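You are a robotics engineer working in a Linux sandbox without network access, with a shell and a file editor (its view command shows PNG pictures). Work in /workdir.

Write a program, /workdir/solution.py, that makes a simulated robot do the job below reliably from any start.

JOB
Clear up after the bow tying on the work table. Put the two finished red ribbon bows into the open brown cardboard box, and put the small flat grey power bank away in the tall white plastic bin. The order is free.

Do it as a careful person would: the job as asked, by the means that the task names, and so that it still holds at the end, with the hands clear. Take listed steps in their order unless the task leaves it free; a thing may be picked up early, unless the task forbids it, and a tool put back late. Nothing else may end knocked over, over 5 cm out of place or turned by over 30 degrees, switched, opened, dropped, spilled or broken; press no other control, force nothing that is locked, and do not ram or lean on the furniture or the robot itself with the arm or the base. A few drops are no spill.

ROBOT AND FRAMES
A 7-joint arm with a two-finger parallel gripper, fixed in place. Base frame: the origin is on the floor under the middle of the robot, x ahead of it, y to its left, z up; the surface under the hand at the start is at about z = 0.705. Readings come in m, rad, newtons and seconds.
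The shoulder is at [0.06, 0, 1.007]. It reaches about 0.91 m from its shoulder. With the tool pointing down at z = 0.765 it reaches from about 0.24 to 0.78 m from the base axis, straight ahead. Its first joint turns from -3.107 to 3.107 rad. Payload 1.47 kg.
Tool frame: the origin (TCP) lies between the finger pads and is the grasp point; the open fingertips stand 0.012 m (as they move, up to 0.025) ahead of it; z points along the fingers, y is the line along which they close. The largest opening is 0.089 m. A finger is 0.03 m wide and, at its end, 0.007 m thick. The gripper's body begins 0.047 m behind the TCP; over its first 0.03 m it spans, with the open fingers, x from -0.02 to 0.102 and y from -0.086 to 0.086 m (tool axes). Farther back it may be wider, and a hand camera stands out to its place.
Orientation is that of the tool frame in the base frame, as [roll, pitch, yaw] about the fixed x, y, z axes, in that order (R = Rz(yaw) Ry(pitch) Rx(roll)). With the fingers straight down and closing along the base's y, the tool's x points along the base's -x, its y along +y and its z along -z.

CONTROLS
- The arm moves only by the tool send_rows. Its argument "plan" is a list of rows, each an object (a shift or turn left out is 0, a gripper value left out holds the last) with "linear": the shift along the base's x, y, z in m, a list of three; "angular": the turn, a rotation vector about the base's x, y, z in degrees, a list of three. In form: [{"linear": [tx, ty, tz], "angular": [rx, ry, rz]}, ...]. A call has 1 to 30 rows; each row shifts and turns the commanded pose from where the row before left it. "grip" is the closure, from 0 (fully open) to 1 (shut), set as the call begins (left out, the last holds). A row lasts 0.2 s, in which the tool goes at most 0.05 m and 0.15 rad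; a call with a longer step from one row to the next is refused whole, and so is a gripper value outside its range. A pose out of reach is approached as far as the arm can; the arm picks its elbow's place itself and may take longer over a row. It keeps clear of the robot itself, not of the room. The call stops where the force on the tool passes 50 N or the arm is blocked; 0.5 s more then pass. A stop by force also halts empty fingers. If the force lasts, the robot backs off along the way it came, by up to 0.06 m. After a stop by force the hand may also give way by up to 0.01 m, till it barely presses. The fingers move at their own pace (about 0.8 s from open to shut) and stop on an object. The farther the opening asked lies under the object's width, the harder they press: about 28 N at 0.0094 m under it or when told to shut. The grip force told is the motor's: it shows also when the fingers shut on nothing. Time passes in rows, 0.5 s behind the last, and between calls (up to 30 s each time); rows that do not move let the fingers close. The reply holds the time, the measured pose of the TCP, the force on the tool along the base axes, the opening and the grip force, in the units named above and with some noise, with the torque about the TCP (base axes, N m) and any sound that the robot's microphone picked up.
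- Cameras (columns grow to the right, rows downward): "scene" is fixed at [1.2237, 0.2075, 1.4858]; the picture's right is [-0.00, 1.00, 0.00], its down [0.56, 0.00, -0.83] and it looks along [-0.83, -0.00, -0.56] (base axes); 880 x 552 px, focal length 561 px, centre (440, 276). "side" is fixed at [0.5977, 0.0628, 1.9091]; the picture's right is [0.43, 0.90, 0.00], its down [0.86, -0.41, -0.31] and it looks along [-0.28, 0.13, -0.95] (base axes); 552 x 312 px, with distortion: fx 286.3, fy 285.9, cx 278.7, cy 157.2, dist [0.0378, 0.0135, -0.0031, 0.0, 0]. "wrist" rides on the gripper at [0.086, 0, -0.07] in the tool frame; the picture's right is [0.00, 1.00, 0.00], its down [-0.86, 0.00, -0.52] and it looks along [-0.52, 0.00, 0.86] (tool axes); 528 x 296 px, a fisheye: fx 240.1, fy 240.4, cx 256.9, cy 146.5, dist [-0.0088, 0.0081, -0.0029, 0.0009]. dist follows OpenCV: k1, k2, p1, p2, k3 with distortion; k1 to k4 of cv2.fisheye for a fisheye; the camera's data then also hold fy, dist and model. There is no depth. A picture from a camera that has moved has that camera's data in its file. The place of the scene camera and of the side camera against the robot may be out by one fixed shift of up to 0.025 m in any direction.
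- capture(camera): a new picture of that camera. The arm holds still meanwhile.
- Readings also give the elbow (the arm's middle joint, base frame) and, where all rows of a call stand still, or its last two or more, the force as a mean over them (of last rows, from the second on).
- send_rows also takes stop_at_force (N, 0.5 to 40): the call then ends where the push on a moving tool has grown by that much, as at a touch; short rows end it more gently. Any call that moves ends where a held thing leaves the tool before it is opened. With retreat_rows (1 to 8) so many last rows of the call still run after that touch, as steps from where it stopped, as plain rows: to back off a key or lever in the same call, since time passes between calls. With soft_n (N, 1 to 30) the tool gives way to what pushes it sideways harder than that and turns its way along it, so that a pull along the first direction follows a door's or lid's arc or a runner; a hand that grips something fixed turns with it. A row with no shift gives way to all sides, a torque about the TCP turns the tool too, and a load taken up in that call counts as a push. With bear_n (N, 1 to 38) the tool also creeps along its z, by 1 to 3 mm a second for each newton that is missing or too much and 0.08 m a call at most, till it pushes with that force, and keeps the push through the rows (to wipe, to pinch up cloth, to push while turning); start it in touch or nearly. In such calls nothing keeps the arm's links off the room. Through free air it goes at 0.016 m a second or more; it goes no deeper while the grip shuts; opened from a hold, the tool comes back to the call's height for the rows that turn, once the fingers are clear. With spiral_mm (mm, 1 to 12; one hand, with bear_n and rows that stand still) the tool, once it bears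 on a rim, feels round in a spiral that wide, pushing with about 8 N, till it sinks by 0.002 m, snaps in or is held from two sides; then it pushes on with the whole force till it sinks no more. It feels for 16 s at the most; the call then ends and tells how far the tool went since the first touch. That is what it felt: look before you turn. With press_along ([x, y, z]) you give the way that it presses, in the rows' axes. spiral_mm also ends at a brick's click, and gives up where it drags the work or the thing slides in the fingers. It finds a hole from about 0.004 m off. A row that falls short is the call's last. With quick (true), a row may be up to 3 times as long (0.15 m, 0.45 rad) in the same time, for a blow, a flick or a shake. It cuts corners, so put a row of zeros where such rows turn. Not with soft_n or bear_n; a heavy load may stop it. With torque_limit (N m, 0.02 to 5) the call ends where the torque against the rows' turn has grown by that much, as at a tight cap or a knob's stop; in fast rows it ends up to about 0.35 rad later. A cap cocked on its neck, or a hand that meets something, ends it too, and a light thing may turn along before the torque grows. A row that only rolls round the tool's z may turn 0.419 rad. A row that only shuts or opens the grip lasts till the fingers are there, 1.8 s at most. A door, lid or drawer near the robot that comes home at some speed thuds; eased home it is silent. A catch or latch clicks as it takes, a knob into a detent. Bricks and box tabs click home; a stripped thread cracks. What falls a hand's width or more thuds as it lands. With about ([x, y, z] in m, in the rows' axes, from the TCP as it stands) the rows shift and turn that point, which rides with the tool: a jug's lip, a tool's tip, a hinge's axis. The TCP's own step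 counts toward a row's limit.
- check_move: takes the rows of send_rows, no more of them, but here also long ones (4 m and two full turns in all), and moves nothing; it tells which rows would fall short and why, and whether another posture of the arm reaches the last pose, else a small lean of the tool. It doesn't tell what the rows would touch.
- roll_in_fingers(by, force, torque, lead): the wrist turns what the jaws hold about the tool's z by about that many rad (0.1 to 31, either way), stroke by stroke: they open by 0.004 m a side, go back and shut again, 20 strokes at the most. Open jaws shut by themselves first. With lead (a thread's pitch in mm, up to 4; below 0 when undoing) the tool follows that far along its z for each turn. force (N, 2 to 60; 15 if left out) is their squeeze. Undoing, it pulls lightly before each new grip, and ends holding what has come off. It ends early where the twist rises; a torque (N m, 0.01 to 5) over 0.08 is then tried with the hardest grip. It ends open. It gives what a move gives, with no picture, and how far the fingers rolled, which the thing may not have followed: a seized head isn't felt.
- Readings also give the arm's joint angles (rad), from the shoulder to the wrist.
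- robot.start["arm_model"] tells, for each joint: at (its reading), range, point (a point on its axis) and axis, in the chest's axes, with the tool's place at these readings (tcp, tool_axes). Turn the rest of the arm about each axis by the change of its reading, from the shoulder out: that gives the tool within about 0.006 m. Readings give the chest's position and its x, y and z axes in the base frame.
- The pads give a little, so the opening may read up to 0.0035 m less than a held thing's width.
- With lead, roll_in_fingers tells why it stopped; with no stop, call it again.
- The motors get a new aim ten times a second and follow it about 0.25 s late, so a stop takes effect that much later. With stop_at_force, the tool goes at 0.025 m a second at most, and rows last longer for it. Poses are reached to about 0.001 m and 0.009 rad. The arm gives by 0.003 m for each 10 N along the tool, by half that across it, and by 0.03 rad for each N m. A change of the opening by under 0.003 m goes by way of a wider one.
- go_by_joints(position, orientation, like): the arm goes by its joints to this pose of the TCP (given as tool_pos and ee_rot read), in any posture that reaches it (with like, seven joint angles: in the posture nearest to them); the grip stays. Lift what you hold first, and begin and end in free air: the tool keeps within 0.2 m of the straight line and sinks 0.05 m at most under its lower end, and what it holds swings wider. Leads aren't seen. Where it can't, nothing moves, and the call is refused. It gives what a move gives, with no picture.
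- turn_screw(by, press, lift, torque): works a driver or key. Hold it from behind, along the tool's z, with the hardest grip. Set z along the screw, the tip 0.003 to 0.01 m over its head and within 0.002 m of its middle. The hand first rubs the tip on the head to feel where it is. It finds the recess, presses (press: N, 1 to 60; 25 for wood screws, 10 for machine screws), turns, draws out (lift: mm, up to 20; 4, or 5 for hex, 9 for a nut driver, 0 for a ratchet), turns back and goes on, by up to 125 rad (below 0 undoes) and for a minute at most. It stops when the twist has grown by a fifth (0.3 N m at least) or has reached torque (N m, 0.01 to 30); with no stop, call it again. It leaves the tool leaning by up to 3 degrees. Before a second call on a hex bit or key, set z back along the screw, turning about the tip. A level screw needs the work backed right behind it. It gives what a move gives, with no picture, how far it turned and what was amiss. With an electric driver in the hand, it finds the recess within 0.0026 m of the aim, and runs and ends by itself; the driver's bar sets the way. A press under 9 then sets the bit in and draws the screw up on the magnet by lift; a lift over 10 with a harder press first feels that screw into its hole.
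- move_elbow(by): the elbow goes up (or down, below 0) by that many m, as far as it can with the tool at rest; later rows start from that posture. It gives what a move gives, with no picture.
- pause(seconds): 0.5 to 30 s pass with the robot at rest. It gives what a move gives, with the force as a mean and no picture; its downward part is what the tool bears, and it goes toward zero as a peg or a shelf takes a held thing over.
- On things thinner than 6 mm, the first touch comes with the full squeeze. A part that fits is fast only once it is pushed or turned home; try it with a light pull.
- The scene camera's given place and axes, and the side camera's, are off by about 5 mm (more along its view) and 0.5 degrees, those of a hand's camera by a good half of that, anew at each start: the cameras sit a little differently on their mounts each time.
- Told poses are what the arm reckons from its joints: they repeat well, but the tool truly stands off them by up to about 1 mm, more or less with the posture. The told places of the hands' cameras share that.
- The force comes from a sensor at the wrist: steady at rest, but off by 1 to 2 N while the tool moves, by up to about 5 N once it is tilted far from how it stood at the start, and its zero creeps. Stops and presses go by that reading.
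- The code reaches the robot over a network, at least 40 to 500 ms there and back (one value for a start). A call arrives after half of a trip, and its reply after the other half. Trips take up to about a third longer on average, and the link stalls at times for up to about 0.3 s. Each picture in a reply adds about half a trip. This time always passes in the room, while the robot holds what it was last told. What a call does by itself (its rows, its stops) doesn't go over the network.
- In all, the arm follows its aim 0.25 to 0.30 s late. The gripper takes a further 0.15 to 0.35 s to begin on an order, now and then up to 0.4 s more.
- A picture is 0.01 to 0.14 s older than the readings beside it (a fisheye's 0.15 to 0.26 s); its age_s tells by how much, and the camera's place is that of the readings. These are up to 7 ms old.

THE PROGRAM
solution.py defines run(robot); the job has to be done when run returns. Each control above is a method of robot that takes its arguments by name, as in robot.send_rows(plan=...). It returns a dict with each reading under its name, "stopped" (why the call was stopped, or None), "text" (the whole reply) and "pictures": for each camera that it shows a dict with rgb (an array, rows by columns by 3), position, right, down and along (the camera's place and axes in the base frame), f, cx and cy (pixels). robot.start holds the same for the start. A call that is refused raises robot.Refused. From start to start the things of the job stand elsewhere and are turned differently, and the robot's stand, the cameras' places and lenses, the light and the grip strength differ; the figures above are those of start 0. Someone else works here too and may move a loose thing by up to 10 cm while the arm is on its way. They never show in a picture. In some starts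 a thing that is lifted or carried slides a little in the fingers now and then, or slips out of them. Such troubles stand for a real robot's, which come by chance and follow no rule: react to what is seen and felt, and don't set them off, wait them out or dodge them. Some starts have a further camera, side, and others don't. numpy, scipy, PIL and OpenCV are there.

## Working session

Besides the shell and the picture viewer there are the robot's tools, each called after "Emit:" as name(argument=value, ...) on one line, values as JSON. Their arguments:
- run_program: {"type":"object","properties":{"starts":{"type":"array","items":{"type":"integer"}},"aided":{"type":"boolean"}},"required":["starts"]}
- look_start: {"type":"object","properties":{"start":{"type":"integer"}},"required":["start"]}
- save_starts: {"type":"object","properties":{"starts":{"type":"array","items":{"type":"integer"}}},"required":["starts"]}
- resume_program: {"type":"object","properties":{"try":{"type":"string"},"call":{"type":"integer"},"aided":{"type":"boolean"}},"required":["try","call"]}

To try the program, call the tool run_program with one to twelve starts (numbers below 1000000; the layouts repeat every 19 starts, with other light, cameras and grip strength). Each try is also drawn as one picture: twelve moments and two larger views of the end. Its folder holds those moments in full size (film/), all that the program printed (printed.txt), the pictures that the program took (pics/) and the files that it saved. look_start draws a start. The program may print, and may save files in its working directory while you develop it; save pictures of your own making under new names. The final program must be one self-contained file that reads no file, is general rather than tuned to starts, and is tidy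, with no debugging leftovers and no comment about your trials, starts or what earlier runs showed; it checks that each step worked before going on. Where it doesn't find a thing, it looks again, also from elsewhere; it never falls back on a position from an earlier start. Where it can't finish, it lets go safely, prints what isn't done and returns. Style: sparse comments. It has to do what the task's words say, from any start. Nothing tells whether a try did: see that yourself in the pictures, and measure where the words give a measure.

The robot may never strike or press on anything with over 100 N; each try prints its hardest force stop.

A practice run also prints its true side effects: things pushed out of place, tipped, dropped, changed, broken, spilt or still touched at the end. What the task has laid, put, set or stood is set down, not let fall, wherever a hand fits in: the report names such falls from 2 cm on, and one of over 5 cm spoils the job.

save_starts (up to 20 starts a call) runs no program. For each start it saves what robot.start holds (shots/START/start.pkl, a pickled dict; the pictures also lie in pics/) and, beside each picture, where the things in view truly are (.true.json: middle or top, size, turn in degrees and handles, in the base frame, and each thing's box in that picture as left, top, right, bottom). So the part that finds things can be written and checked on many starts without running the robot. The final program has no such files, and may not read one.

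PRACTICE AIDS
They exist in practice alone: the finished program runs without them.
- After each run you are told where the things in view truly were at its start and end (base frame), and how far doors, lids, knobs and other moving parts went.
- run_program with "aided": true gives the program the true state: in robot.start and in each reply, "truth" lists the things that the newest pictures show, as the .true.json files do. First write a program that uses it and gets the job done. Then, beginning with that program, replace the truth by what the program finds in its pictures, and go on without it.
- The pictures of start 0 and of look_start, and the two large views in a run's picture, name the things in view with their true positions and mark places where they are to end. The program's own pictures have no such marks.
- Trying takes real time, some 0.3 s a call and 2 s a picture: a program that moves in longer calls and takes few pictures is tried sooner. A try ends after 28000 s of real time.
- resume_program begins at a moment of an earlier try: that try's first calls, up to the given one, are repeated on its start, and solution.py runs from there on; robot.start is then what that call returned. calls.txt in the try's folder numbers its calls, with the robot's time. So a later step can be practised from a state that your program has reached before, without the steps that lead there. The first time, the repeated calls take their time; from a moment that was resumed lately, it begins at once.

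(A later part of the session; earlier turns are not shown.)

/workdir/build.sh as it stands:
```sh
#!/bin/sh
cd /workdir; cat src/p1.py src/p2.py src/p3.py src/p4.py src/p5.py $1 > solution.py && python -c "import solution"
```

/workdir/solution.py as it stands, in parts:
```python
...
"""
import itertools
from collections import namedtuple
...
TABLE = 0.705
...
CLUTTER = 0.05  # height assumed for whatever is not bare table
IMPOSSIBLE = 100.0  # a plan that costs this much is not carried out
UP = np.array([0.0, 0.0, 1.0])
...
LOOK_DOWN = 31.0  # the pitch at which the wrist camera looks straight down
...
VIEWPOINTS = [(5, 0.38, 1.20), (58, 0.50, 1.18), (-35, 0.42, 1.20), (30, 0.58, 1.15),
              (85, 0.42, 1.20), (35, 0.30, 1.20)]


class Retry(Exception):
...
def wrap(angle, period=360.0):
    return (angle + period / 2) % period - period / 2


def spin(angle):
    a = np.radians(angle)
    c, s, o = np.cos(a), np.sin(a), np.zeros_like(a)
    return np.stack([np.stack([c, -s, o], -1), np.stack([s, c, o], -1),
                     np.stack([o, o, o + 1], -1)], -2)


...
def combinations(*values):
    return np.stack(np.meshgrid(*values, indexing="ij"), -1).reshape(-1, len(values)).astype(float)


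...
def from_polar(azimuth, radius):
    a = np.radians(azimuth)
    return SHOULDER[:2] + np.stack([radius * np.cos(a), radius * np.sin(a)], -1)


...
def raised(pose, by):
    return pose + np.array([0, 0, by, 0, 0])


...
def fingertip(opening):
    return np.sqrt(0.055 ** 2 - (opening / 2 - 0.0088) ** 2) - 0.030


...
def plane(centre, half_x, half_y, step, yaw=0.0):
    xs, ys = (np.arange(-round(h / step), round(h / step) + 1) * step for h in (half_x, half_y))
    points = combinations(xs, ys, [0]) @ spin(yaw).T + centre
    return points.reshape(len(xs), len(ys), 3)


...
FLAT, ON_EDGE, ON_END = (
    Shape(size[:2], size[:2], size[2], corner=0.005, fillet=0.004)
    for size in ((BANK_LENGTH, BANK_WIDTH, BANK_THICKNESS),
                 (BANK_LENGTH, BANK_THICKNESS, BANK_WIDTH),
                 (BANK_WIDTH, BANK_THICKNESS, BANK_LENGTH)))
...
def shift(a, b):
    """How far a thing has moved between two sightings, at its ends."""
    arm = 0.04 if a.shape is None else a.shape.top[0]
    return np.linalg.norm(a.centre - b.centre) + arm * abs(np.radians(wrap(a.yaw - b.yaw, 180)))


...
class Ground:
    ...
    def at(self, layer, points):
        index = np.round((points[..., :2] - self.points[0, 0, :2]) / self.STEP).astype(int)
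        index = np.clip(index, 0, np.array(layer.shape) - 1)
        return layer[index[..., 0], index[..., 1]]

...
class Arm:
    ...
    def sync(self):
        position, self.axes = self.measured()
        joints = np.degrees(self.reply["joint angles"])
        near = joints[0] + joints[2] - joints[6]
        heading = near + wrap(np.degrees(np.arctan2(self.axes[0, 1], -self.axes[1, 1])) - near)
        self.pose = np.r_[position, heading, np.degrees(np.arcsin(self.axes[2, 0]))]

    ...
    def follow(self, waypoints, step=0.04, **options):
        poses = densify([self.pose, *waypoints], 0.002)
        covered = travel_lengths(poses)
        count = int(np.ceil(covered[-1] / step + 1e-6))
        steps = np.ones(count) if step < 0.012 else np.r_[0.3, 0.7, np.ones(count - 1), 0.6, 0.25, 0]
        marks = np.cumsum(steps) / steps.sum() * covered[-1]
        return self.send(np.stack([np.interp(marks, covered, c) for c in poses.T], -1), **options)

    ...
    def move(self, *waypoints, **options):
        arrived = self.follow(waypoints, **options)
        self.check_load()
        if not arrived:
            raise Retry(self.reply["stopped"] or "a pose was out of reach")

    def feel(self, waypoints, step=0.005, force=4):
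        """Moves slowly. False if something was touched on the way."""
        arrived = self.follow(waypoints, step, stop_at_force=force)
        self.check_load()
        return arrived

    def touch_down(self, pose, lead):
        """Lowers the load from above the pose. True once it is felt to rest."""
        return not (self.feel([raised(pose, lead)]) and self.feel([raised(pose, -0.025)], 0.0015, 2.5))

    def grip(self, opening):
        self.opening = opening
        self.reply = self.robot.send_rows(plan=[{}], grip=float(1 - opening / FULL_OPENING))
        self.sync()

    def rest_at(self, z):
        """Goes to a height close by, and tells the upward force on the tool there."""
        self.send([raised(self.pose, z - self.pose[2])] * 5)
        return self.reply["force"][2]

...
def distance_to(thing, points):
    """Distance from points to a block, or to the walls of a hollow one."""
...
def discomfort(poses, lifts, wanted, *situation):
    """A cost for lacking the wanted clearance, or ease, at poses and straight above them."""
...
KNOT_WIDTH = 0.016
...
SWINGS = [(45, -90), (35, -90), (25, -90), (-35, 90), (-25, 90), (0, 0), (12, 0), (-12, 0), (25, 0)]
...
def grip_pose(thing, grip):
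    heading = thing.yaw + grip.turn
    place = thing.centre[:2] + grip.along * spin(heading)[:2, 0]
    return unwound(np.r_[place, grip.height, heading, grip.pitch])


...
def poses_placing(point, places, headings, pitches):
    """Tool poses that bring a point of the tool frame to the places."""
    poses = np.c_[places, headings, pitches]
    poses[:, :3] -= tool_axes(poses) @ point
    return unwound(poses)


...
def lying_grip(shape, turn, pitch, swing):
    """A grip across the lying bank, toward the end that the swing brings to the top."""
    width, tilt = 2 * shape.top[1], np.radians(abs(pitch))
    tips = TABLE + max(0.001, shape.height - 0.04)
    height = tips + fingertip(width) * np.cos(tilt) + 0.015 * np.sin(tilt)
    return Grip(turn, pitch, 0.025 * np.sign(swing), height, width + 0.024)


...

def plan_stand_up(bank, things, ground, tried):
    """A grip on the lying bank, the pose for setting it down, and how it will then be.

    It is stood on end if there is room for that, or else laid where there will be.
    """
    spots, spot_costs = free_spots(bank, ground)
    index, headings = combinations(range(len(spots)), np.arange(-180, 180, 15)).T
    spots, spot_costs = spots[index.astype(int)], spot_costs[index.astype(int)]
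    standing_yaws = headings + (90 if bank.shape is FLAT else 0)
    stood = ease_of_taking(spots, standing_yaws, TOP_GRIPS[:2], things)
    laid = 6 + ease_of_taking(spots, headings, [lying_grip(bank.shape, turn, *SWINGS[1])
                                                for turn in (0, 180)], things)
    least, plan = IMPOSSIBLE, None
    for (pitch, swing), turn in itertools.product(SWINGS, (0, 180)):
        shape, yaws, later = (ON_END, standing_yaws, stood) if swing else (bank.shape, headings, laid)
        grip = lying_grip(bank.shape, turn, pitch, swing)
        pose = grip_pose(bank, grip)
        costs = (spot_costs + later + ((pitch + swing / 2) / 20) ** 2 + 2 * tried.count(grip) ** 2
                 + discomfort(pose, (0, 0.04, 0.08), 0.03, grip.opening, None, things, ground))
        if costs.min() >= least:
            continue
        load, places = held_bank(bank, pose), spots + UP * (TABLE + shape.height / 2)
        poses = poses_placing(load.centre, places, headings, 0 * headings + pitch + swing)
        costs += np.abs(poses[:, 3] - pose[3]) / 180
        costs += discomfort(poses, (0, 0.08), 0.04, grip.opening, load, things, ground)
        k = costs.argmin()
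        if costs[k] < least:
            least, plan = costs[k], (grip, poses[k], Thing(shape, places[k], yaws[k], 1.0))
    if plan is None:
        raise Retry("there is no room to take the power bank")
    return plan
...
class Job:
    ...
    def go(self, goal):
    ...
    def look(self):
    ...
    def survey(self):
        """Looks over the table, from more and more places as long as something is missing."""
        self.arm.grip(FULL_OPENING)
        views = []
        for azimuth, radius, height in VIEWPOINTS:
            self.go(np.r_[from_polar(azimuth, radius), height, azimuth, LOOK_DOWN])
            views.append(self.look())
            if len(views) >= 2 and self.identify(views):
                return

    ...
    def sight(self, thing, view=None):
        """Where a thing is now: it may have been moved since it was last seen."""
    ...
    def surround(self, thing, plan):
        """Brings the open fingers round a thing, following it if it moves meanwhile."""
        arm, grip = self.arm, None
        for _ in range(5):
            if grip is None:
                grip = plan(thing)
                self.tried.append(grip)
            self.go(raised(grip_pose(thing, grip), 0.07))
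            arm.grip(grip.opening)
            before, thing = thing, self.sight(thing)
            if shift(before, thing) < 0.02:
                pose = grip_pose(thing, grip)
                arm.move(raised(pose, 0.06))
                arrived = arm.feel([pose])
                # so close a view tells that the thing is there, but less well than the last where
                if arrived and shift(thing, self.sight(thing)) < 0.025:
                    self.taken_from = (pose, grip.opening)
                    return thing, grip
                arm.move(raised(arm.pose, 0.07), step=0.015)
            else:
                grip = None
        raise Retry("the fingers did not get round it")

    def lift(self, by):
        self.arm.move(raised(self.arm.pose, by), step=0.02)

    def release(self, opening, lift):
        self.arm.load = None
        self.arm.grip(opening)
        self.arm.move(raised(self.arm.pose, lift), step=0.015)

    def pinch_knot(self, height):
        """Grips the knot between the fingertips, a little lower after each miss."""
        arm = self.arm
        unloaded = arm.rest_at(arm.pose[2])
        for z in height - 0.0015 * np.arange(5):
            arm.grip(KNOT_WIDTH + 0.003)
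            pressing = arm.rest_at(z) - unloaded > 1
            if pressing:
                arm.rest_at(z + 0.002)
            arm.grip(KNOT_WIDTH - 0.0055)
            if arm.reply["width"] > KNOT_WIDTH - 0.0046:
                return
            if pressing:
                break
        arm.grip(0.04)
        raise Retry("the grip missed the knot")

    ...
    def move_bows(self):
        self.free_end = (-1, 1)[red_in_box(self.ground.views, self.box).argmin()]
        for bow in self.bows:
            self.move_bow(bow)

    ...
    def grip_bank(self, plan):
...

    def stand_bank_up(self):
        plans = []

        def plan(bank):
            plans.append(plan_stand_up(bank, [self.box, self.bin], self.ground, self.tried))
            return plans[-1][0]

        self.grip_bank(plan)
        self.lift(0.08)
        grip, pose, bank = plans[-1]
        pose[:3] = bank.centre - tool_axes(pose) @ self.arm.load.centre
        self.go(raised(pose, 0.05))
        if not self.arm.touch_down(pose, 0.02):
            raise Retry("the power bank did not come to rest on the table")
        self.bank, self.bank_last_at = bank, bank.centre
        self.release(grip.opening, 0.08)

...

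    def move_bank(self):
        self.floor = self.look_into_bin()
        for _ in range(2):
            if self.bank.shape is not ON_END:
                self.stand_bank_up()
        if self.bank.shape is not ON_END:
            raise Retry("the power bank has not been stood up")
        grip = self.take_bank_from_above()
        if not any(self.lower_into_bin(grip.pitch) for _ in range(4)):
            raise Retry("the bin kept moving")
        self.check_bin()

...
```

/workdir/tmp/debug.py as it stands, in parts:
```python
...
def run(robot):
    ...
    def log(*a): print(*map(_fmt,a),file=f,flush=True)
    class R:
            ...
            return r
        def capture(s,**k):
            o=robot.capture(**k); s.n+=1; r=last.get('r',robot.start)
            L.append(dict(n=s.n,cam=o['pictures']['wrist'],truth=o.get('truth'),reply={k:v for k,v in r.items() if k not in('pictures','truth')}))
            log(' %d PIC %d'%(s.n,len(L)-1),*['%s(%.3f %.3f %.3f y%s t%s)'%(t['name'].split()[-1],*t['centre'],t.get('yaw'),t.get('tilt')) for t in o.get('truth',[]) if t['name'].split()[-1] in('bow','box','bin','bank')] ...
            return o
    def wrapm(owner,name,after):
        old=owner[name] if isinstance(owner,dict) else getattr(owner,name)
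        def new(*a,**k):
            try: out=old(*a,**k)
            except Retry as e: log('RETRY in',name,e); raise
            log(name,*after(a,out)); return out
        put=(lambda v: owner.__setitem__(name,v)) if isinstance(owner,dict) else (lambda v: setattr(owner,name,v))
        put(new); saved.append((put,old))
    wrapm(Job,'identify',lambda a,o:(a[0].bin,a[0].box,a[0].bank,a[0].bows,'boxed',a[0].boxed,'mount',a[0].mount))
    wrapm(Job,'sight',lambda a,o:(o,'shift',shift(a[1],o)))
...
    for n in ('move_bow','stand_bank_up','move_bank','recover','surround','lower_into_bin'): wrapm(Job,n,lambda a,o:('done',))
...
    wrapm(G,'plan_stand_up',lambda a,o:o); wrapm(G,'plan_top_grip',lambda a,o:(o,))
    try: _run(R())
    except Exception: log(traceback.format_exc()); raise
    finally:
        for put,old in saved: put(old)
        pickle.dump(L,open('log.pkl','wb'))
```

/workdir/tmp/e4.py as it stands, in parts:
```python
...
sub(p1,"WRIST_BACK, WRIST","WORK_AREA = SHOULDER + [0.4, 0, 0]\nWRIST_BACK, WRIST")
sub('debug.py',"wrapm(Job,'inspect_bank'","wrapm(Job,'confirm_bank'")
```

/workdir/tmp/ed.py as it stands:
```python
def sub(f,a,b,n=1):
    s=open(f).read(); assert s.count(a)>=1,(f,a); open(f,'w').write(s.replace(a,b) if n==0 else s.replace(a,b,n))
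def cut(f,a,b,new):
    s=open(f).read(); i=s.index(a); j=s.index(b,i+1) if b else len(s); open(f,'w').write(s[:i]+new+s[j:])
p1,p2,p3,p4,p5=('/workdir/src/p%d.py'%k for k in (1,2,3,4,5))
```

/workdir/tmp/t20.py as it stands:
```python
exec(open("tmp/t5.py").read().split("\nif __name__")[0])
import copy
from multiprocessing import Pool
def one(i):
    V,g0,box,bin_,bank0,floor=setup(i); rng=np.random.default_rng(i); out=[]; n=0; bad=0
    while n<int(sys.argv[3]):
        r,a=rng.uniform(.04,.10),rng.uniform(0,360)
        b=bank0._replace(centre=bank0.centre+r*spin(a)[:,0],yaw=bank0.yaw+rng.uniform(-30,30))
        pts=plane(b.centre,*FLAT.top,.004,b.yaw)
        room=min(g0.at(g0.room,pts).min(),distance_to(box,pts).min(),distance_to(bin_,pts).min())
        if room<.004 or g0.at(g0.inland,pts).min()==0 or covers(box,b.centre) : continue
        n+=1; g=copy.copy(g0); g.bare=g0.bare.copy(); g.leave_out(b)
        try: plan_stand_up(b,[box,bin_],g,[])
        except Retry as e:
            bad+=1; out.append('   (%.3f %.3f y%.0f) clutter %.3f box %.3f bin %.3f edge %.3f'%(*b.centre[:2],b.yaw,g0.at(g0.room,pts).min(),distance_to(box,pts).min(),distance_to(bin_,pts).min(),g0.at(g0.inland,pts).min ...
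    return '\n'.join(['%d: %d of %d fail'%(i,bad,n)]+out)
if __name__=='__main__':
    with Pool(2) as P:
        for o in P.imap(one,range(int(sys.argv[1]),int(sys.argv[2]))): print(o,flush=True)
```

```bash
cd /workdir/tmp && cat > e6.py <<'E'
from ed import *
sub(p3,'''    def grip(self''','''    def reset_posture(self, joints):
        """The elbow wanders round over many moves; this brings it back, with the tool in place."""
        if abs(self.reply["joint angles"][0] - joints[0]) > 0.3:
            with contextlib.suppress(self.robot.Refused):
                self.reply = self.robot.go_by_joints(position=list(self.reply["tool_pos"]),
                                                     orientation=list(self.reply["ee_rot"]), like=joints)
                self.sync()

    def grip(self''')
sub(p1,'import itertools','import contextlib\nimport itertools')
sub(p1,'''              (85, 0.42, 1.20), (35, 0.30, 1.20)]
''','''              (85, 0.42, 1.20), (35, 0.30, 1.20)]
FIRST_VIEW_JOINTS = np.radians([5, -40, 0, 125, 0, 64, 0]).tolist()
''')
sub(p5,'''            views.append(self.look())
            if len(views) >= 2''','''            if not views:
                self.arm.reset_posture(FIRST_VIEW_JOINTS)
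            views.append(self.look())
            if len(views) >= 2''')
sub(p5,'''            arm.grip(KNOT_WIDTH + 0.003)
            pressing = arm.rest_at(z) - unloaded > 1
            if pressing:
                arm.rest_at(z + 0.002)
''','''            for slack in (0.003, 0.010):  # a finger that is a little off lands on the knot
                arm.grip(KNOT_WIDTH + slack)
                pressing = arm.rest_at(z) - unloaded > 1
                if not pressing:
                    break
                arm.rest_at(z + 0.002)
''')
sub('debug.py','''        def capture(s''','''        def go_by_joints(s,**k):
            try: r=robot.go_by_joints(**k)
            except robot.Refused as e: log('JOINTS refused',str(e)[:300]); raise
            s.n+=1; last['r']=r; log(' %d t%.0f JOINTS'%(s.n,r['clock']),np.array(r['tool_pos']),np.degrees(r['joint angles']).round().astype(int).tolist().__str__(),r['stopped'] or ''); return r
        def capture(s''')
E
python e6.py; cd ..; cat > tmp/exp_j.py <<'E'

def _exp(robot):
    job = Job(robot); print(np.degrees(job.arm.reply['joint angles']).round())
    azimuth, radius, height = VIEWPOINTS[0]
    job.go(np.r_[from_polar(azimuth, radius), height, azimuth, LOOK_DOWN]); print(np.degrees(job.arm.reply['joint angles']).round(), job.arm.reply['clock'])
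    job.arm.reset_posture(FIRST_VIEW_JOINTS); print(np.degrees(job.arm.reply['joint angles']).round(), job.arm.reply['clock'], job.arm.pose)
    print(open('log.txt').read()[-400:])
_run = _exp
E
cat src/p[1-5].py tmp/debug.py tmp/exp_j.py > solution.py; tail -4 runs/021_start56/calls.txt | cut -c1-100
```

```text
91 235.7 s send_rows
92 236.2 s capture
93 240.5 s send_rows
94 240.9 s capture
```

Emit:
resume_program(try="021_start56", call=92, aided=true)

```text
start 56: the program ran to its end; ended at 244 s after 2 calls; force stops 0; side effects: none; picture: runs/024_start56/film.png
truly, at the start (base frame, m): ribbon bow middle [0.636, 0.087, 0.713], turned 96.0 degrees; small packing box middle [0.434, -0.112, 0.745], turned -64.0 degrees; ribbon bow middle [0.649, 0.18, 0.713], turned -94.0 degrees; grey power bank middle [0.35, 0.22, 0.715], turned 90.0 degrees; white plastic bin middle [0.409, 0.62, 0.84], turned 91.0 degrees
truly, at the end (base frame, m): ribbon bow middle [0.475, -0.081, 0.713], turned 28.0 degrees; small packing box middle [0.434, -0.112, 0.745], turned -64.0 degrees; ribbon bow middle [0.386, -0.144, 0.714], turned -150.0 degrees; grey power bank middle [0.412, 0.658, 0.765], turned 16.0 degrees; white plastic bin middle [0.409, 0.62, 0.84], turned 91.0 degrees
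truly, parts that move: kitchen scale tare button slides from 0 (shut) to 2 (open) mm: -0 at the start, -0 to -0 on the way, -0 at the end; tally counter count key slides from 0 (shut) to 5 (open) mm: -0 at the start, -0 to -0 on the way, -0 at the end; tally counter clear key slides from 0 (shut) to 5 (open) mm: -0 at the start, -0 to -0 on the way, -0 at the end
[-116.   51.  150.  122.  -40.   78.   32.]
[-116.   51.  150.  122.  -40.   78.   32.] 238.5
[  5. -39.   0. 125.   0.  64.  -0.] 243.9 [ 0.4392      0.033       1.1995      5.05248653 30.88242516]
 1 t238 n5 [0.439, 0.033, 1.2] h5 p31 F [0.7, 0.3, 0.0] w0.0887 g0 el1.23 q [-116,51,150,122,-40,78,32]  
 2 t244 JOINTS [0.439, 0.033, 1.2] [5, -39, 0, 125, 0, 64, 0]
```

```bash
cd /workdir; ./build.sh tmp/debug.py; sed -e 's/r,a=rng.uniform(.04,.10),rng.uniform(0,360)/r,a=.28*np.sqrt(rng.uniform()),rng.uniform(0,360)/' -e 's/centre=bank0.centre+r\*spin(a)\[:,0\],yaw=bank0.yaw+rng.uniform(-30,30)/centre=np.r_[bin_.centre[:2]+[.03,-.22],.715]+r*spin(a)[:,0],yaw=rng.uniform(0,180)/' -e 's/or covers(box,b.centre) :/or covers(box,b.centre) or covers(bin_,b.centre):/' tmp/t20.py > tmp/t21.py;  OMP_NUM_THREADS=1 timeout 570 python tmp/t21.py 38 57 8
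```

```text
38: 1 of 8 fail
   (0.515 0.555 y61) clutter 0.008 box 0.439 bin 0.016 edge 0.108
39: 1 of 8 fail
   (0.457 0.540 y55) clutter 0.008 box 0.361 bin 0.023 edge 0.156
40: 0 of 8 fail
41: 1 of 8 fail
   (0.455 0.648 y50) clutter 0.026 box 0.569 bin 0.023 edge 0.138
42: 2 of 8 fail
   (0.426 0.210 y80) clutter 0.016 box 0.048 bin 0.229 edge 0.204
   (0.427 0.573 y90) clutter 0.016 box 0.405 bin 0.021 edge 0.143
43: 0 of 8 fail
44: 1 of 8 fail
   (0.397 0.357 y172) clutter 0.016 box 0.155 bin 0.023 edge 0.096
45: 0 of 8 fail
46: 1 of 8 fail
   (0.482 0.465 y81) clutter 0.004 box 0.331 bin 0.042 edge 0.167
47: 2 of 8 fail
   (0.484 0.166 y92) clutter 0.020 box 0.178 bin 0.134 edge 0.208
   (0.496 0.076 y110) clutter 0.004 box 0.124 bin 0.228 edge 0.204
48: 2 of 8 fail
   (0.430 0.640 y67) clutter 0.018 box 0.616 bin 0.006 edge 0.065
   (0.404 0.480 y105) clutter 0.028 box 0.456 bin 0.015 edge 0.141
49: 2 of 8 fail
   (0.488 0.453 y148) clutter 0.008 box 0.277 bin 0.032 edge 0.154
   (0.486 0.310 y119) clutter 0.004 box 0.124 bin 0.102 edge 0.188
50: 3 of 8 fail
   (0.501 0.301 y99) clutter 0.004 box 0.148 bin 0.257 edge 0.216
   (0.490 0.629 y20) clutter 0.012 box 0.452 bin 0.030 edge 0.110
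   (0.508 0.373 y79) clutter 0.004 box 0.210 bin 0.199 edge 0.222
51: 2 of 8 fail
   (0.369 0.391 y4) clutter 0.060 box 0.316 bin 0.023 edge 0.072
   (0.486 0.208 y88) clutter 0.016 box 0.119 bin 0.181 edge 0.220
52: 2 of 8 fail
   (0.417 0.160 y121) clutter 0.023 box 0.028 bin 0.246 edge 0.172
   (0.427 0.398 y91) clutter 0.028 box 0.174 bin 0.064 edge 0.190
53: 1 of 8 fail
   (0.468 0.193 y91) clutter 0.036 box 0.049 bin 0.274 edge 0.192
54: 1 of 8 fail
   (0.482 0.295 y74) clutter 0.012 box 0.276 bin 0.128 edge 0.196
55: 3 of 8 fail
   (0.472 0.545 y89) clutter 0.020 box 0.359 bin 0.032 edge 0.103
   (0.502 0.365 y134) clutter 0.006 box 0.225 bin 0.067 edge 0.182
   (0.476 0.291 y84) clutter 0.028 box 0.123 bin 0.099 edge 0.196
56: 1 of 8 fail
   (0.478 0.291 y88) clutter 0.028 box 0.230 bin 0.140 edge 0.200
```

```bash
cd /workdir/tmp && cat > e7.py <<'E'
from ed import *
sub(p4,'''def plan_stand_up(''','''def lying_grips(bank, things, ground):
    """Each grip on the lying bank, with its swing, its pose and its cost."""
    for (pitch, swing), turn in itertools.product(SWINGS, (0, 180)):
        grip = lying_grip(bank.shape, turn, pitch, swing)
        pose = grip_pose(bank, grip)
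        strict, by_feel = (discomfort(pose, (0, 0.04, 0.08), 0.03, grip.opening, None, things, clutter)
                           for clutter in (ground, None))
        yield grip, swing, pose, min(strict, by_feel + CRAMPED)


def plan_drag(bank, things, ground):
    """Where to start and end sliding the lying bank into the open; None if there is no clear way."""
    outline = plane(bank.centre, *bank.shape.top, 0.007, bank.yaw).reshape(-1, 3)
    pulls = 0.07 * spin(np.arange(0, 360, 15))[:, :, 0]
    swept = outline + pulls[:, None, None] * np.linspace(0.2, 1, 5)[:, None, None]
    room = np.min([ground.at(ground.room, swept), ground.at(ground.inland, swept),
                   *(distance_to(thing, swept) for thing in things if thing)], 0).min(-1)
    k = np.argmax(room.mean(1) - (room.min(1) < 0.004))
    heading, pitch = combinations(np.arange(-180, 180, 15), [0, -15, 15, -30, 30]).T
    top = np.tile(bank.centre + UP * bank.shape.height / 2, (len(pitch), 1))
    top[:, 2] += 0.015 * np.abs(np.sin(np.radians(pitch)))
    ends = np.array([poses_placing(UP * fingertip(0), top + pull, heading, pitch)
                     for pull in (0, pulls[k])])
    costs = discomfort(ends, (0, 0.07), 0.03, 0, None, things).max(0) + (pitch / 15) ** 2
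    return ends[:, costs.argmin()] if room[k].min() >= 0.004 and costs.min() < IMPOSSIBLE else None


def plan_stand_up(''')
sub(p4,'''    for (pitch, swing), turn in itertools.product(SWINGS, (0, 180)):
        shape, yaws, later = (ON_END, standing_yaws, stood) if swing else (bank.shape, headings, laid)
        grip = lying_grip(bank.shape, turn, pitch, swing)
        pose = grip_pose(bank, grip)
        costs = (spot_costs + later + ((pitch + swing / 2) / 20) ** 2 + 2 * tried.count(grip) ** 2
                 + discomfort(pose, (0, 0.04, 0.08), 0.03, grip.opening, None, things, ground))
''','''    for grip, swing, pose, cost in lying_grips(bank, things, ground):
        shape, yaws, later = (ON_END, standing_yaws, stood) if swing else (bank.shape, headings, laid)
        costs = (cost + spot_costs + later + ((grip.pitch + swing / 2) / 20) ** 2
                 + 2 * tried.count(grip) ** 2)
''')
sub(p4,'0 * headings + pitch + swing','0 * headings + grip.pitch + swing')
sub(p1,'IMPOSSIBLE = 100.0','CRAMPED = 40.0  # the cost of a grip among clutter, made by feel\nIMPOSSIBLE = 100.0')
sub(p5,'''        arm, grip = self.arm, None
        for _ in range(5):''','''        arm, grip, touches = self.arm, None, 0
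        for _ in range(5):''')
sub(p5,'''                arrived = arm.feel([pose])
''','''                arrived = arm.feel([pose])
                touches, gap = touches + (not arrived), arm.pose[2] - pose[2]
                if not arrived and touches > 1 and thing.shape is FLAT and gap < 0.03:
                    # it lies on something that the fingertips meet before the table
                    thing = thing._replace(centre=thing.centre + UP * gap)
                    pose, arrived = raised(pose, gap + 0.002), True
                    arm.move(pose, step=0.005)
''')
sub(p5,'''    def stand_bank_up''','''    def drag_bank(self):
        """Slides the lying bank into the open if the fingers can't get round it. True if it did."""
        arm, bank, things = self.arm, self.bank, [self.box, self.bin]
        if min(cost for *_, cost in lying_grips(bank, things, self.ground)) < CRAMPED:
            return False
        ends = plan_drag(bank, things, self.ground)
        if ends is None:
            return False
        self.go(raised(ends[0], 0.07))
        arm.grip(0)
        if shift(bank, self.sight(bank)) < 0.02 and arm.touch_down(ends[0], 0.02):
            arm.follow([arm.pose + ends[1] - ends[0]], 0.005, bear_n=8, press_along=[0, 0, -1])
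            arm.sync()
        return True

    def stand_bank_up''')
sub(p5,'''    def move_bank(self):
''','''    def move_bank(self):
        if self.bank.shape is not ON_END and self.drag_bank():
            return
''')
sub('debug.py',"wrapm(G,'plan_stand_up'","wrapm(G,'plan_drag',lambda a,o:(o,)); wrapm(G,'plan_stand_up'")
E
python e7.py; cd ..; cat > tmp/exp_stage.py <<'E'

_real = _run
def _exp(robot):
    job = Job(robot); job.survey(); arm=job.arm
    c=job.bank.centre; mode={39:'tray side',45:'bin side',43:'in tray',47:'on scale'}[{(0.35,0.57):45}.get(None,0) or STAGE(job)]
    print(mode)
    if mode.endswith('side'):
        top=np.r_[c[:2],TABLE+.02+.025,10,0]
        job.go(raised(top,.07)); arm.grip(0); arm.touch_down(top,.02)
        d=np.array([.118,0,0,0,0]) if mode=='tray side' else np.array([job.bin.centre[0]+.125-c[0],0,0,0,0])*0+np.array([0,job.bin.centre[1]-.13-.056-.012-c[1],0,0,0])
        arm.follow([arm.pose+d],0.005,bear_n=8,press_along=[0,0,-1]); arm.sync()
        arm.follow([raised(arm.pose,.1)])
    else:
        if mode=='in tray': job.move_bows(); job.survey()
        job.grip_bank(lambda b: lying_grip(FLAT, 0 if abs(wrap(b.yaw-90))<90 else 180, 0, 0)); job.lift(.08)
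        p=arm.pose.copy(); p[:2]=c[:2]+([.27,-.03] if mode=='in tray' else [.29,.25]); p[3]=40; p[2]=.80
        job.go(p); p[2]=.737 if mode=='in tray' else .748; arm.touch_down(p,.02); job.release(.08,.08)
    robot.start=dict(robot.start,**{k:v for k,v in arm.reply.items() if k!='pictures'})
    print('staged after',robot.n)
def STAGE(job):
    k=np.round(job.bin.centre[:2],2)
    return min({39:(0,0)} and STAGES, key=lambda s: np.linalg.norm(np.array(STAGES[s])-job.bin.centre[:2]))
STAGES={39:(.356,.617),45:(.32,.52),43:(.298,.637),47:(.284,.598)}
_run = _exp
E
cat src/p[1-5].py tmp/debug.py tmp/exp_stage.py > solution.py; python -c "import solution"
```

```text
(no output)
```

Emit:
run_program(starts=[40,45,42,52], aided=true)

```text
start 40: the program ran to its end; ended at 40 s after 12 calls; force stops 0; side effects: none; picture: runs/025_start40/film.png
truly, at the start (base frame, m): ribbon bow middle [0.636, 0.137, 0.713], turned 96.0 degrees; small packing box middle [0.363, -0.078, 0.745], turned -158.0 degrees; ribbon bow middle [0.649, 0.23, 0.713], turned -94.0 degrees; grey power bank middle [0.35, 0.27, 0.715], turned 90.0 degrees; white plastic bin middle [0.356, 0.617, 0.84], turned -60.0 degrees
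truly, at the end (base frame, m): ribbon bow middle [0.636, 0.137, 0.713], turned 96.0 degrees; small packing box middle [0.363, -0.078, 0.745], turned -158.0 degrees; ribbon bow middle [0.649, 0.23, 0.713], turned -94.0 degrees; grey power bank middle [0.467, 0.272, 0.715], turned 95.0 degrees; white plastic bin middle [0.356, 0.617, 0.84], turned -60.0 degrees; tied ribbon middle [0.633, 0.232, 0.714], its own corners [[0.654, 0.224, 0.716], [0.641, 0.236, 0.712], [0.57, 0.268, 0.709], [0.654, 0.224, 0.713]], 100% lying open; bow tray middle [0.645, 0.23, 0.722], turned 92.0 degrees; gold elastic cord middle [0.604, 0.134, 0.71]; kitchen scale tare button middle [0.544, 0.46, 0.724], slid to -0.0 (shut 0.0, open 0.002); gold elastic cord middle [0.682, 0.228, 0.71]; tied ribbon middle [0.652, 0.138, 0.714], its own corners [[0.631, 0.143, 0.716], [0.646, 0.133, 0.712], [0.724, 0.104, 0.709], [0.631, 0.143, 0.713]], 100% lying open; kitchen scale middle [0.63, 0.515, 0.714], turned -90.0 degrees; toy car chassis middle [0.805, 0.38, 0.71], turned 90.0 degrees; gold elastic loop middle [0.642, -0.059, 0.709]; gold elastic loop middle [0.651, -0.057, 0.712]; charger lead middle [0.371, 0.635, 0.712]
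truly, parts that move: kitchen scale tare button slides from 0 (shut) to 2 (open) mm: -0 at the start, -0 to -0 on the way, -0 at the end
tray side
staged after 12

start 45: the program ran to its end; ended at 34 s after 12 calls; force stops 0; side effects: none; picture: runs/025_start45/film.png
truly, at the start (base frame, m): ribbon bow middle [0.586, 0.137, 0.713], turned 96.0 degrees; small packing box middle [0.388, -0.093, 0.745], turned 135.0 degrees; ribbon bow middle [0.599, 0.23, 0.713], turned -94.0 degrees; grey power bank middle [0.3, 0.27, 0.715], turned 90.0 degrees; white plastic bin middle [0.32, 0.52, 0.84], turned 90.0 degrees
truly, at the end (base frame, m): ribbon bow middle [0.586, 0.137, 0.713], turned 96.0 degrees; small packing box middle [0.388, -0.093, 0.745], turned 135.0 degrees; ribbon bow middle [0.599, 0.23, 0.713], turned -94.0 degrees; grey power bank middle [0.302, 0.322, 0.715], turned 90.0 degrees; white plastic bin middle [0.32, 0.52, 0.84], turned 90.0 degrees; black charger middle [0.332, 0.475, 0.732], turned 94.0 degrees; charger lead middle [0.297, 0.513, 0.712]; kitchen scale tare button middle [0.494, 0.46, 0.724], slid to -0.0 (shut 0.0, open 0.002); charger lead's plug middle [0.349, 0.593, 0.715], turned 91.0 degrees; tied ribbon middle [0.583, 0.232, 0.714], its own corners [[0.604, 0.224, 0.716], [0.591, 0.236, 0.712], [0.52, 0.268, 0.709], [0.604, 0.224, 0.713]], 100% lying open; bow tray middle [0.595, 0.23, 0.722], turned 92.0 degrees; gold elastic cord middle [0.554, 0.134, 0.71]; kitchen scale middle [0.58, 0.515, 0.714], turned -90.0 degrees; gold elastic cord middle [0.632, 0.228, 0.71]; tied ribbon middle [0.602, 0.138, 0.714], its own corners [[0.581, 0.143, 0.716], [0.596, 0.133, 0.712], [0.674, 0.104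, 0.709], [0.581, 0.143, 0.713]], 100% lying open
truly, parts that move: kitchen scale tare button slides from 0 (shut) to 2 (open) mm: -0 at the start, -0 to -0 on the way, -0 at the end
bin side
staged after 12

start 42: the program ran to its end; ended at 129 s after 62 calls; force stops 0; side effects: none; picture: runs/025_start42/film.png
truly, at the start (base frame, m): ribbon bow middle [0.586, 0.187, 0.713], turned 96.0 degrees; small packing box middle [0.394, -0.021, 0.745], turned 150.0 degrees; ribbon bow middle [0.599, 0.28, 0.713], turned -94.0 degrees; grey power bank middle [0.3, 0.32, 0.715], turned 90.0 degrees; white plastic bin middle [0.298, 0.637, 0.84], turned -97.0 degrees
truly, at the end (base frame, m): ribbon bow middle [0.36, -0.063, 0.713], turned 63.0 degrees; small packing box middle [0.394, -0.021, 0.745], turned 150.0 degrees; ribbon bow middle [0.424, 0.017, 0.714], turned -119.0 degrees; grey power bank middle [0.569, 0.289, 0.719], turned 40.0 degrees; white plastic bin middle [0.298, 0.637, 0.84], turned -97.0 degrees; bow tray middle [0.594, 0.28, 0.722], turned 92.0 degrees; kitchen scale tare button middle [0.494, 0.51, 0.724], slid to -0.0 (shut 0.0, open 0.002); toy car chassis middle [0.755, 0.43, 0.71], turned 90.0 degrees; kitchen scale middle [0.58, 0.565, 0.714], turned -90.0 degrees; gold elastic loop middle [0.622, -0.001, 0.718]; gold elastic loop middle [0.623, 0.0, 0.71]; gold elastic loop middle [0.604, -0.005, 0.708]; gold elastic loop middle [0.601, -0.007, 0.712]; gold elastic loop middle [0.592, -0.009, 0.709]; gold elastic loop middle [0.635, -0.004, 0.714]; gold elastic loop middle [0.634, -0.005, 0.707]
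truly, parts that move: kitchen scale tare button slides from 0 (shut) to 2 (open) mm: -0 at the start, -0 to -0 on the way, -0 at the end
in tray
staged after 62

start 52: the program crashed; ended at 45 s after 21 calls; force stops 0; side effects: none; picture: runs/025_start52/film.png
truly, at the start (base frame, m): ribbon bow middle [0.586, 0.187, 0.713], turned 96.0 degrees; small packing box middle [0.306, 0.074, 0.745], turned -139.0 degrees; ribbon bow middle [0.599, 0.28, 0.713], turned -94.0 degrees; grey power bank middle [0.3, 0.32, 0.715], turned 90.0 degrees; white plastic bin middle [0.284, 0.598, 0.84], turned 76.0 degrees
truly, at the end (base frame, m): ribbon bow middle [0.586, 0.187, 0.713], turned 96.0 degrees; small packing box middle [0.306, 0.074, 0.745], turned -139.0 degrees; ribbon bow middle [0.599, 0.28, 0.713], turned -94.0 degrees; grey power bank middle [0.381, 0.355, 0.715], turned 90.0 degrees; white plastic bin middle [0.284, 0.598, 0.84], turned 76.0 degrees; kitchen scale tare button middle [0.494, 0.51, 0.724], slid to -0.0 (shut 0.0, open 0.002); tied ribbon middle [0.583, 0.282, 0.714], its own corners [[0.604, 0.274, 0.716], [0.591, 0.286, 0.712], [0.52, 0.318, 0.709], [0.604, 0.274, 0.713]], 100% lying open; black charger middle [0.285, 0.551, 0.732], turned 80.0 degrees; bow tray middle [0.595, 0.28, 0.722], turned 92.0 degrees; gold elastic cord middle [0.554, 0.184, 0.71]; gold elastic cord middle [0.632, 0.278, 0.71]; charger lead middle [0.26, 0.596, 0.712]; tied ribbon middle [0.602, 0.188, 0.714], its own corners [[0.581, 0.193, 0.716], [0.596, 0.183, 0.712], [0.674, 0.154, 0.709], [0.581, 0.193, 0.713]], 100% lying open; kitchen scale middle [0.58, 0.565, 0.714], turned -90.0 degrees; charger lead's plug middle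 [0.33, 0.662, 0.715], turned 77.0 degrees; toy car chassis middle [0.755, 0.43, 0.71], turned 90.0 degrees
truly, parts that move: kitchen scale tare button slides from 0 (shut) to 2 (open) mm: -0 at the start, -0 to -0 on the way, -0 at the end
on scale
Traceback (most recent call last):
  File "solution.py", line 1442, in run
    try: _run(R())
         ~~~~^^^^^
  File "solution.py", line 1461, in _exp
    job.grip_bank(lambda b: lying_grip(FLAT, 0 if abs(wrap(b.yaw-90))<90 else 180, 0, 0)); job.lift(.08)
    ~~~~~~~~~~~~~^^^^^^^^^^^^^^^^^^^^^^^^^^^^^^^^^^^^^^^^^^^^^^^^^^^^^^^^^^^^^^^^^^^^^^^^
  File "solution.py", line 1230, in grip_bank
    bank, grip = self.surround(self.bank, plan_for)
                 ~~~~~~~~~~~~~^^^^^^^^^^^^^^^^^^^^^
  File "solution.py", line 1431, in new
    try: out=old(*a,**k)
             ~~~^^^^^^^^
  File "solution.py", line 1131, in surround
    if arrived and shift(thing, self.sight(thing)) < 0.025:
                                ~~~~~~~~~~^^^^^^^
  File "solution.py", line 1431, in new
    try: out=old(*a,**k)
             ~~~^^^^^^^^
  File "solution.py", line 1107, in sight
    raise Retry("a thing is not as it was")
<run_path>.Retry: a thing is not as it was
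```

```bash
cd /workdir && ls && cat build.sh && wc -l src/*.py && cat tmp/debug.py
```

```text
build.sh
pics
runs
shots
solution.py
src
start0
tmp
#!/bin/sh
cd /workdir; cat src/p1.py src/p2.py src/p3.py src/p4.py src/p5.py $1 > solution.py && python -c "import solution"
  188 src/p1.py
  443 src/p2.py
  157 src/p3.py
  218 src/p4.py
  388 src/p5.py
 1394 total


# ---- development logging (not part of the final program)
import pickle, time as _time, traceback
_run = run
def _fmt(x):
    if isinstance(x, Thing):
        names={id(BOX):'BOX',id(BIN):'BIN',id(FLAT):'FLAT',id(ON_EDGE):'EDGE',id(ON_END):'END',id(None):'bow'}
        return '%s(%.3f %.3f %.0f s%.2f)'%(names[id(x.shape)],x.centre[0],x.centre[1],x.yaw,x.score)
    if isinstance(x,np.ndarray): return str(np.round(x,3).tolist())
    if isinstance(x,Grip): return 'Grip(%s)'%' '.join('%.3g'%v for v in x)
    if isinstance(x,(list,tuple)): return '['+', '.join(map(_fmt,x))+']'
    if isinstance(x,(float,np.floating)): return '%.4g'%x
    return str(x)
def run(robot):
    f=open('log.txt','w'); L=[]; last={}; G=globals(); saved=[]
    def log(*a): print(*map(_fmt,a),file=f,flush=True)
    class R:
        Refused=robot.Refused; start=robot.start; n=0
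        def send_rows(s,**k):
            r=robot.send_rows(**k); s.n+=1; last['r']=r
            A=Rotation.from_euler('xyz',r['ee_rot']).as_matrix()
            log(' %d t%.0f n%d'%(s.n,r['clock'],len(k['plan'])),np.array(r['tool_pos']),'h%.0f p%.0f'%(np.degrees(np.arctan2(A[0,1],-A[1,1])),np.degrees(np.arcsin(A[2,0]))),'F',np.round(r['force'],1),'w%.4f g%.0f'%(r['width'],r['grasp_force']),'el%.2f'%r['elbow'][2],'q',np.degrees(r['joint angles']).round().astype(int).tolist().__str__().replace(' ',''),r['stopped'] or '',[str(r[x])[:90] for x in r if x.startswith(('out of','sound'))] or '')
            return r
        def go_by_joints(s,**k):
            try: r=robot.go_by_joints(**k)
            except robot.Refused as e: log('JOINTS refused',str(e)[:300]); raise
            s.n+=1; last['r']=r; log(' %d t%.0f JOINTS'%(s.n,r['clock']),np.array(r['tool_pos']),np.degrees(r['joint angles']).round().astype(int).tolist().__str__(),r['stopped'] or ''); return r
        def capture(s,**k):
            o=robot.capture(**k); s.n+=1; r=last.get('r',robot.start)
            L.append(dict(n=s.n,cam=o['pictures']['wrist'],truth=o.get('truth'),reply={k:v for k,v in r.items() if k not in('pictures','truth')}))
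            log(' %d PIC %d'%(s.n,len(L)-1),*['%s(%.3f %.3f %.3f y%s t%s)'%(t['name'].split()[-1],*t['centre'],t.get('yaw'),t.get('tilt')) for t in o.get('truth',[]) if t['name'].split()[-1] in('bow','box','bin','bank')])
            return o
    def wrapm(owner,name,after):
        old=owner[name] if isinstance(owner,dict) else getattr(owner,name)
        def new(*a,**k):
            try: out=old(*a,**k)
            except Retry as e: log('RETRY in',name,e); raise
            log(name,*after(a,out)); return out
        put=(lambda v: owner.__setitem__(name,v)) if isinstance(owner,dict) else (lambda v: setattr(owner,name,v))
        put(new); saved.append((put,old))
    wrapm(Job,'identify',lambda a,o:(a[0].bin,a[0].box,a[0].bank,a[0].bows,'boxed',a[0].boxed,'mount',a[0].mount))
    wrapm(Job,'sight',lambda a,o:(o,'shift',shift(a[1],o)))
    wrapm(Job,'confirm_bank',lambda a,o:(a[0].bank,))
    for n in ('move_bow','stand_bank_up','move_bank','recover','surround','lower_into_bin'): wrapm(Job,n,lambda a,o:('done',))
    wrapm(BinFloor,'change',lambda a,o:(o,)); wrapm(G,'table_in_box',lambda a,o:(o,)); wrapm(G,'sag',lambda a,o:(o,)); wrapm(BinFloor,'find',lambda a,o:(o,))
    wrapm(G,'plan_drag',lambda a,o:(o,)); wrapm(G,'plan_stand_up',lambda a,o:o); wrapm(G,'plan_top_grip',lambda a,o:(o,))
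    try: _run(R())
    except Exception: log(traceback.format_exc()); raise
    finally:
        for put,old in saved: put(old)
        pickle.dump(L,open('log.pkl','wb'))
```

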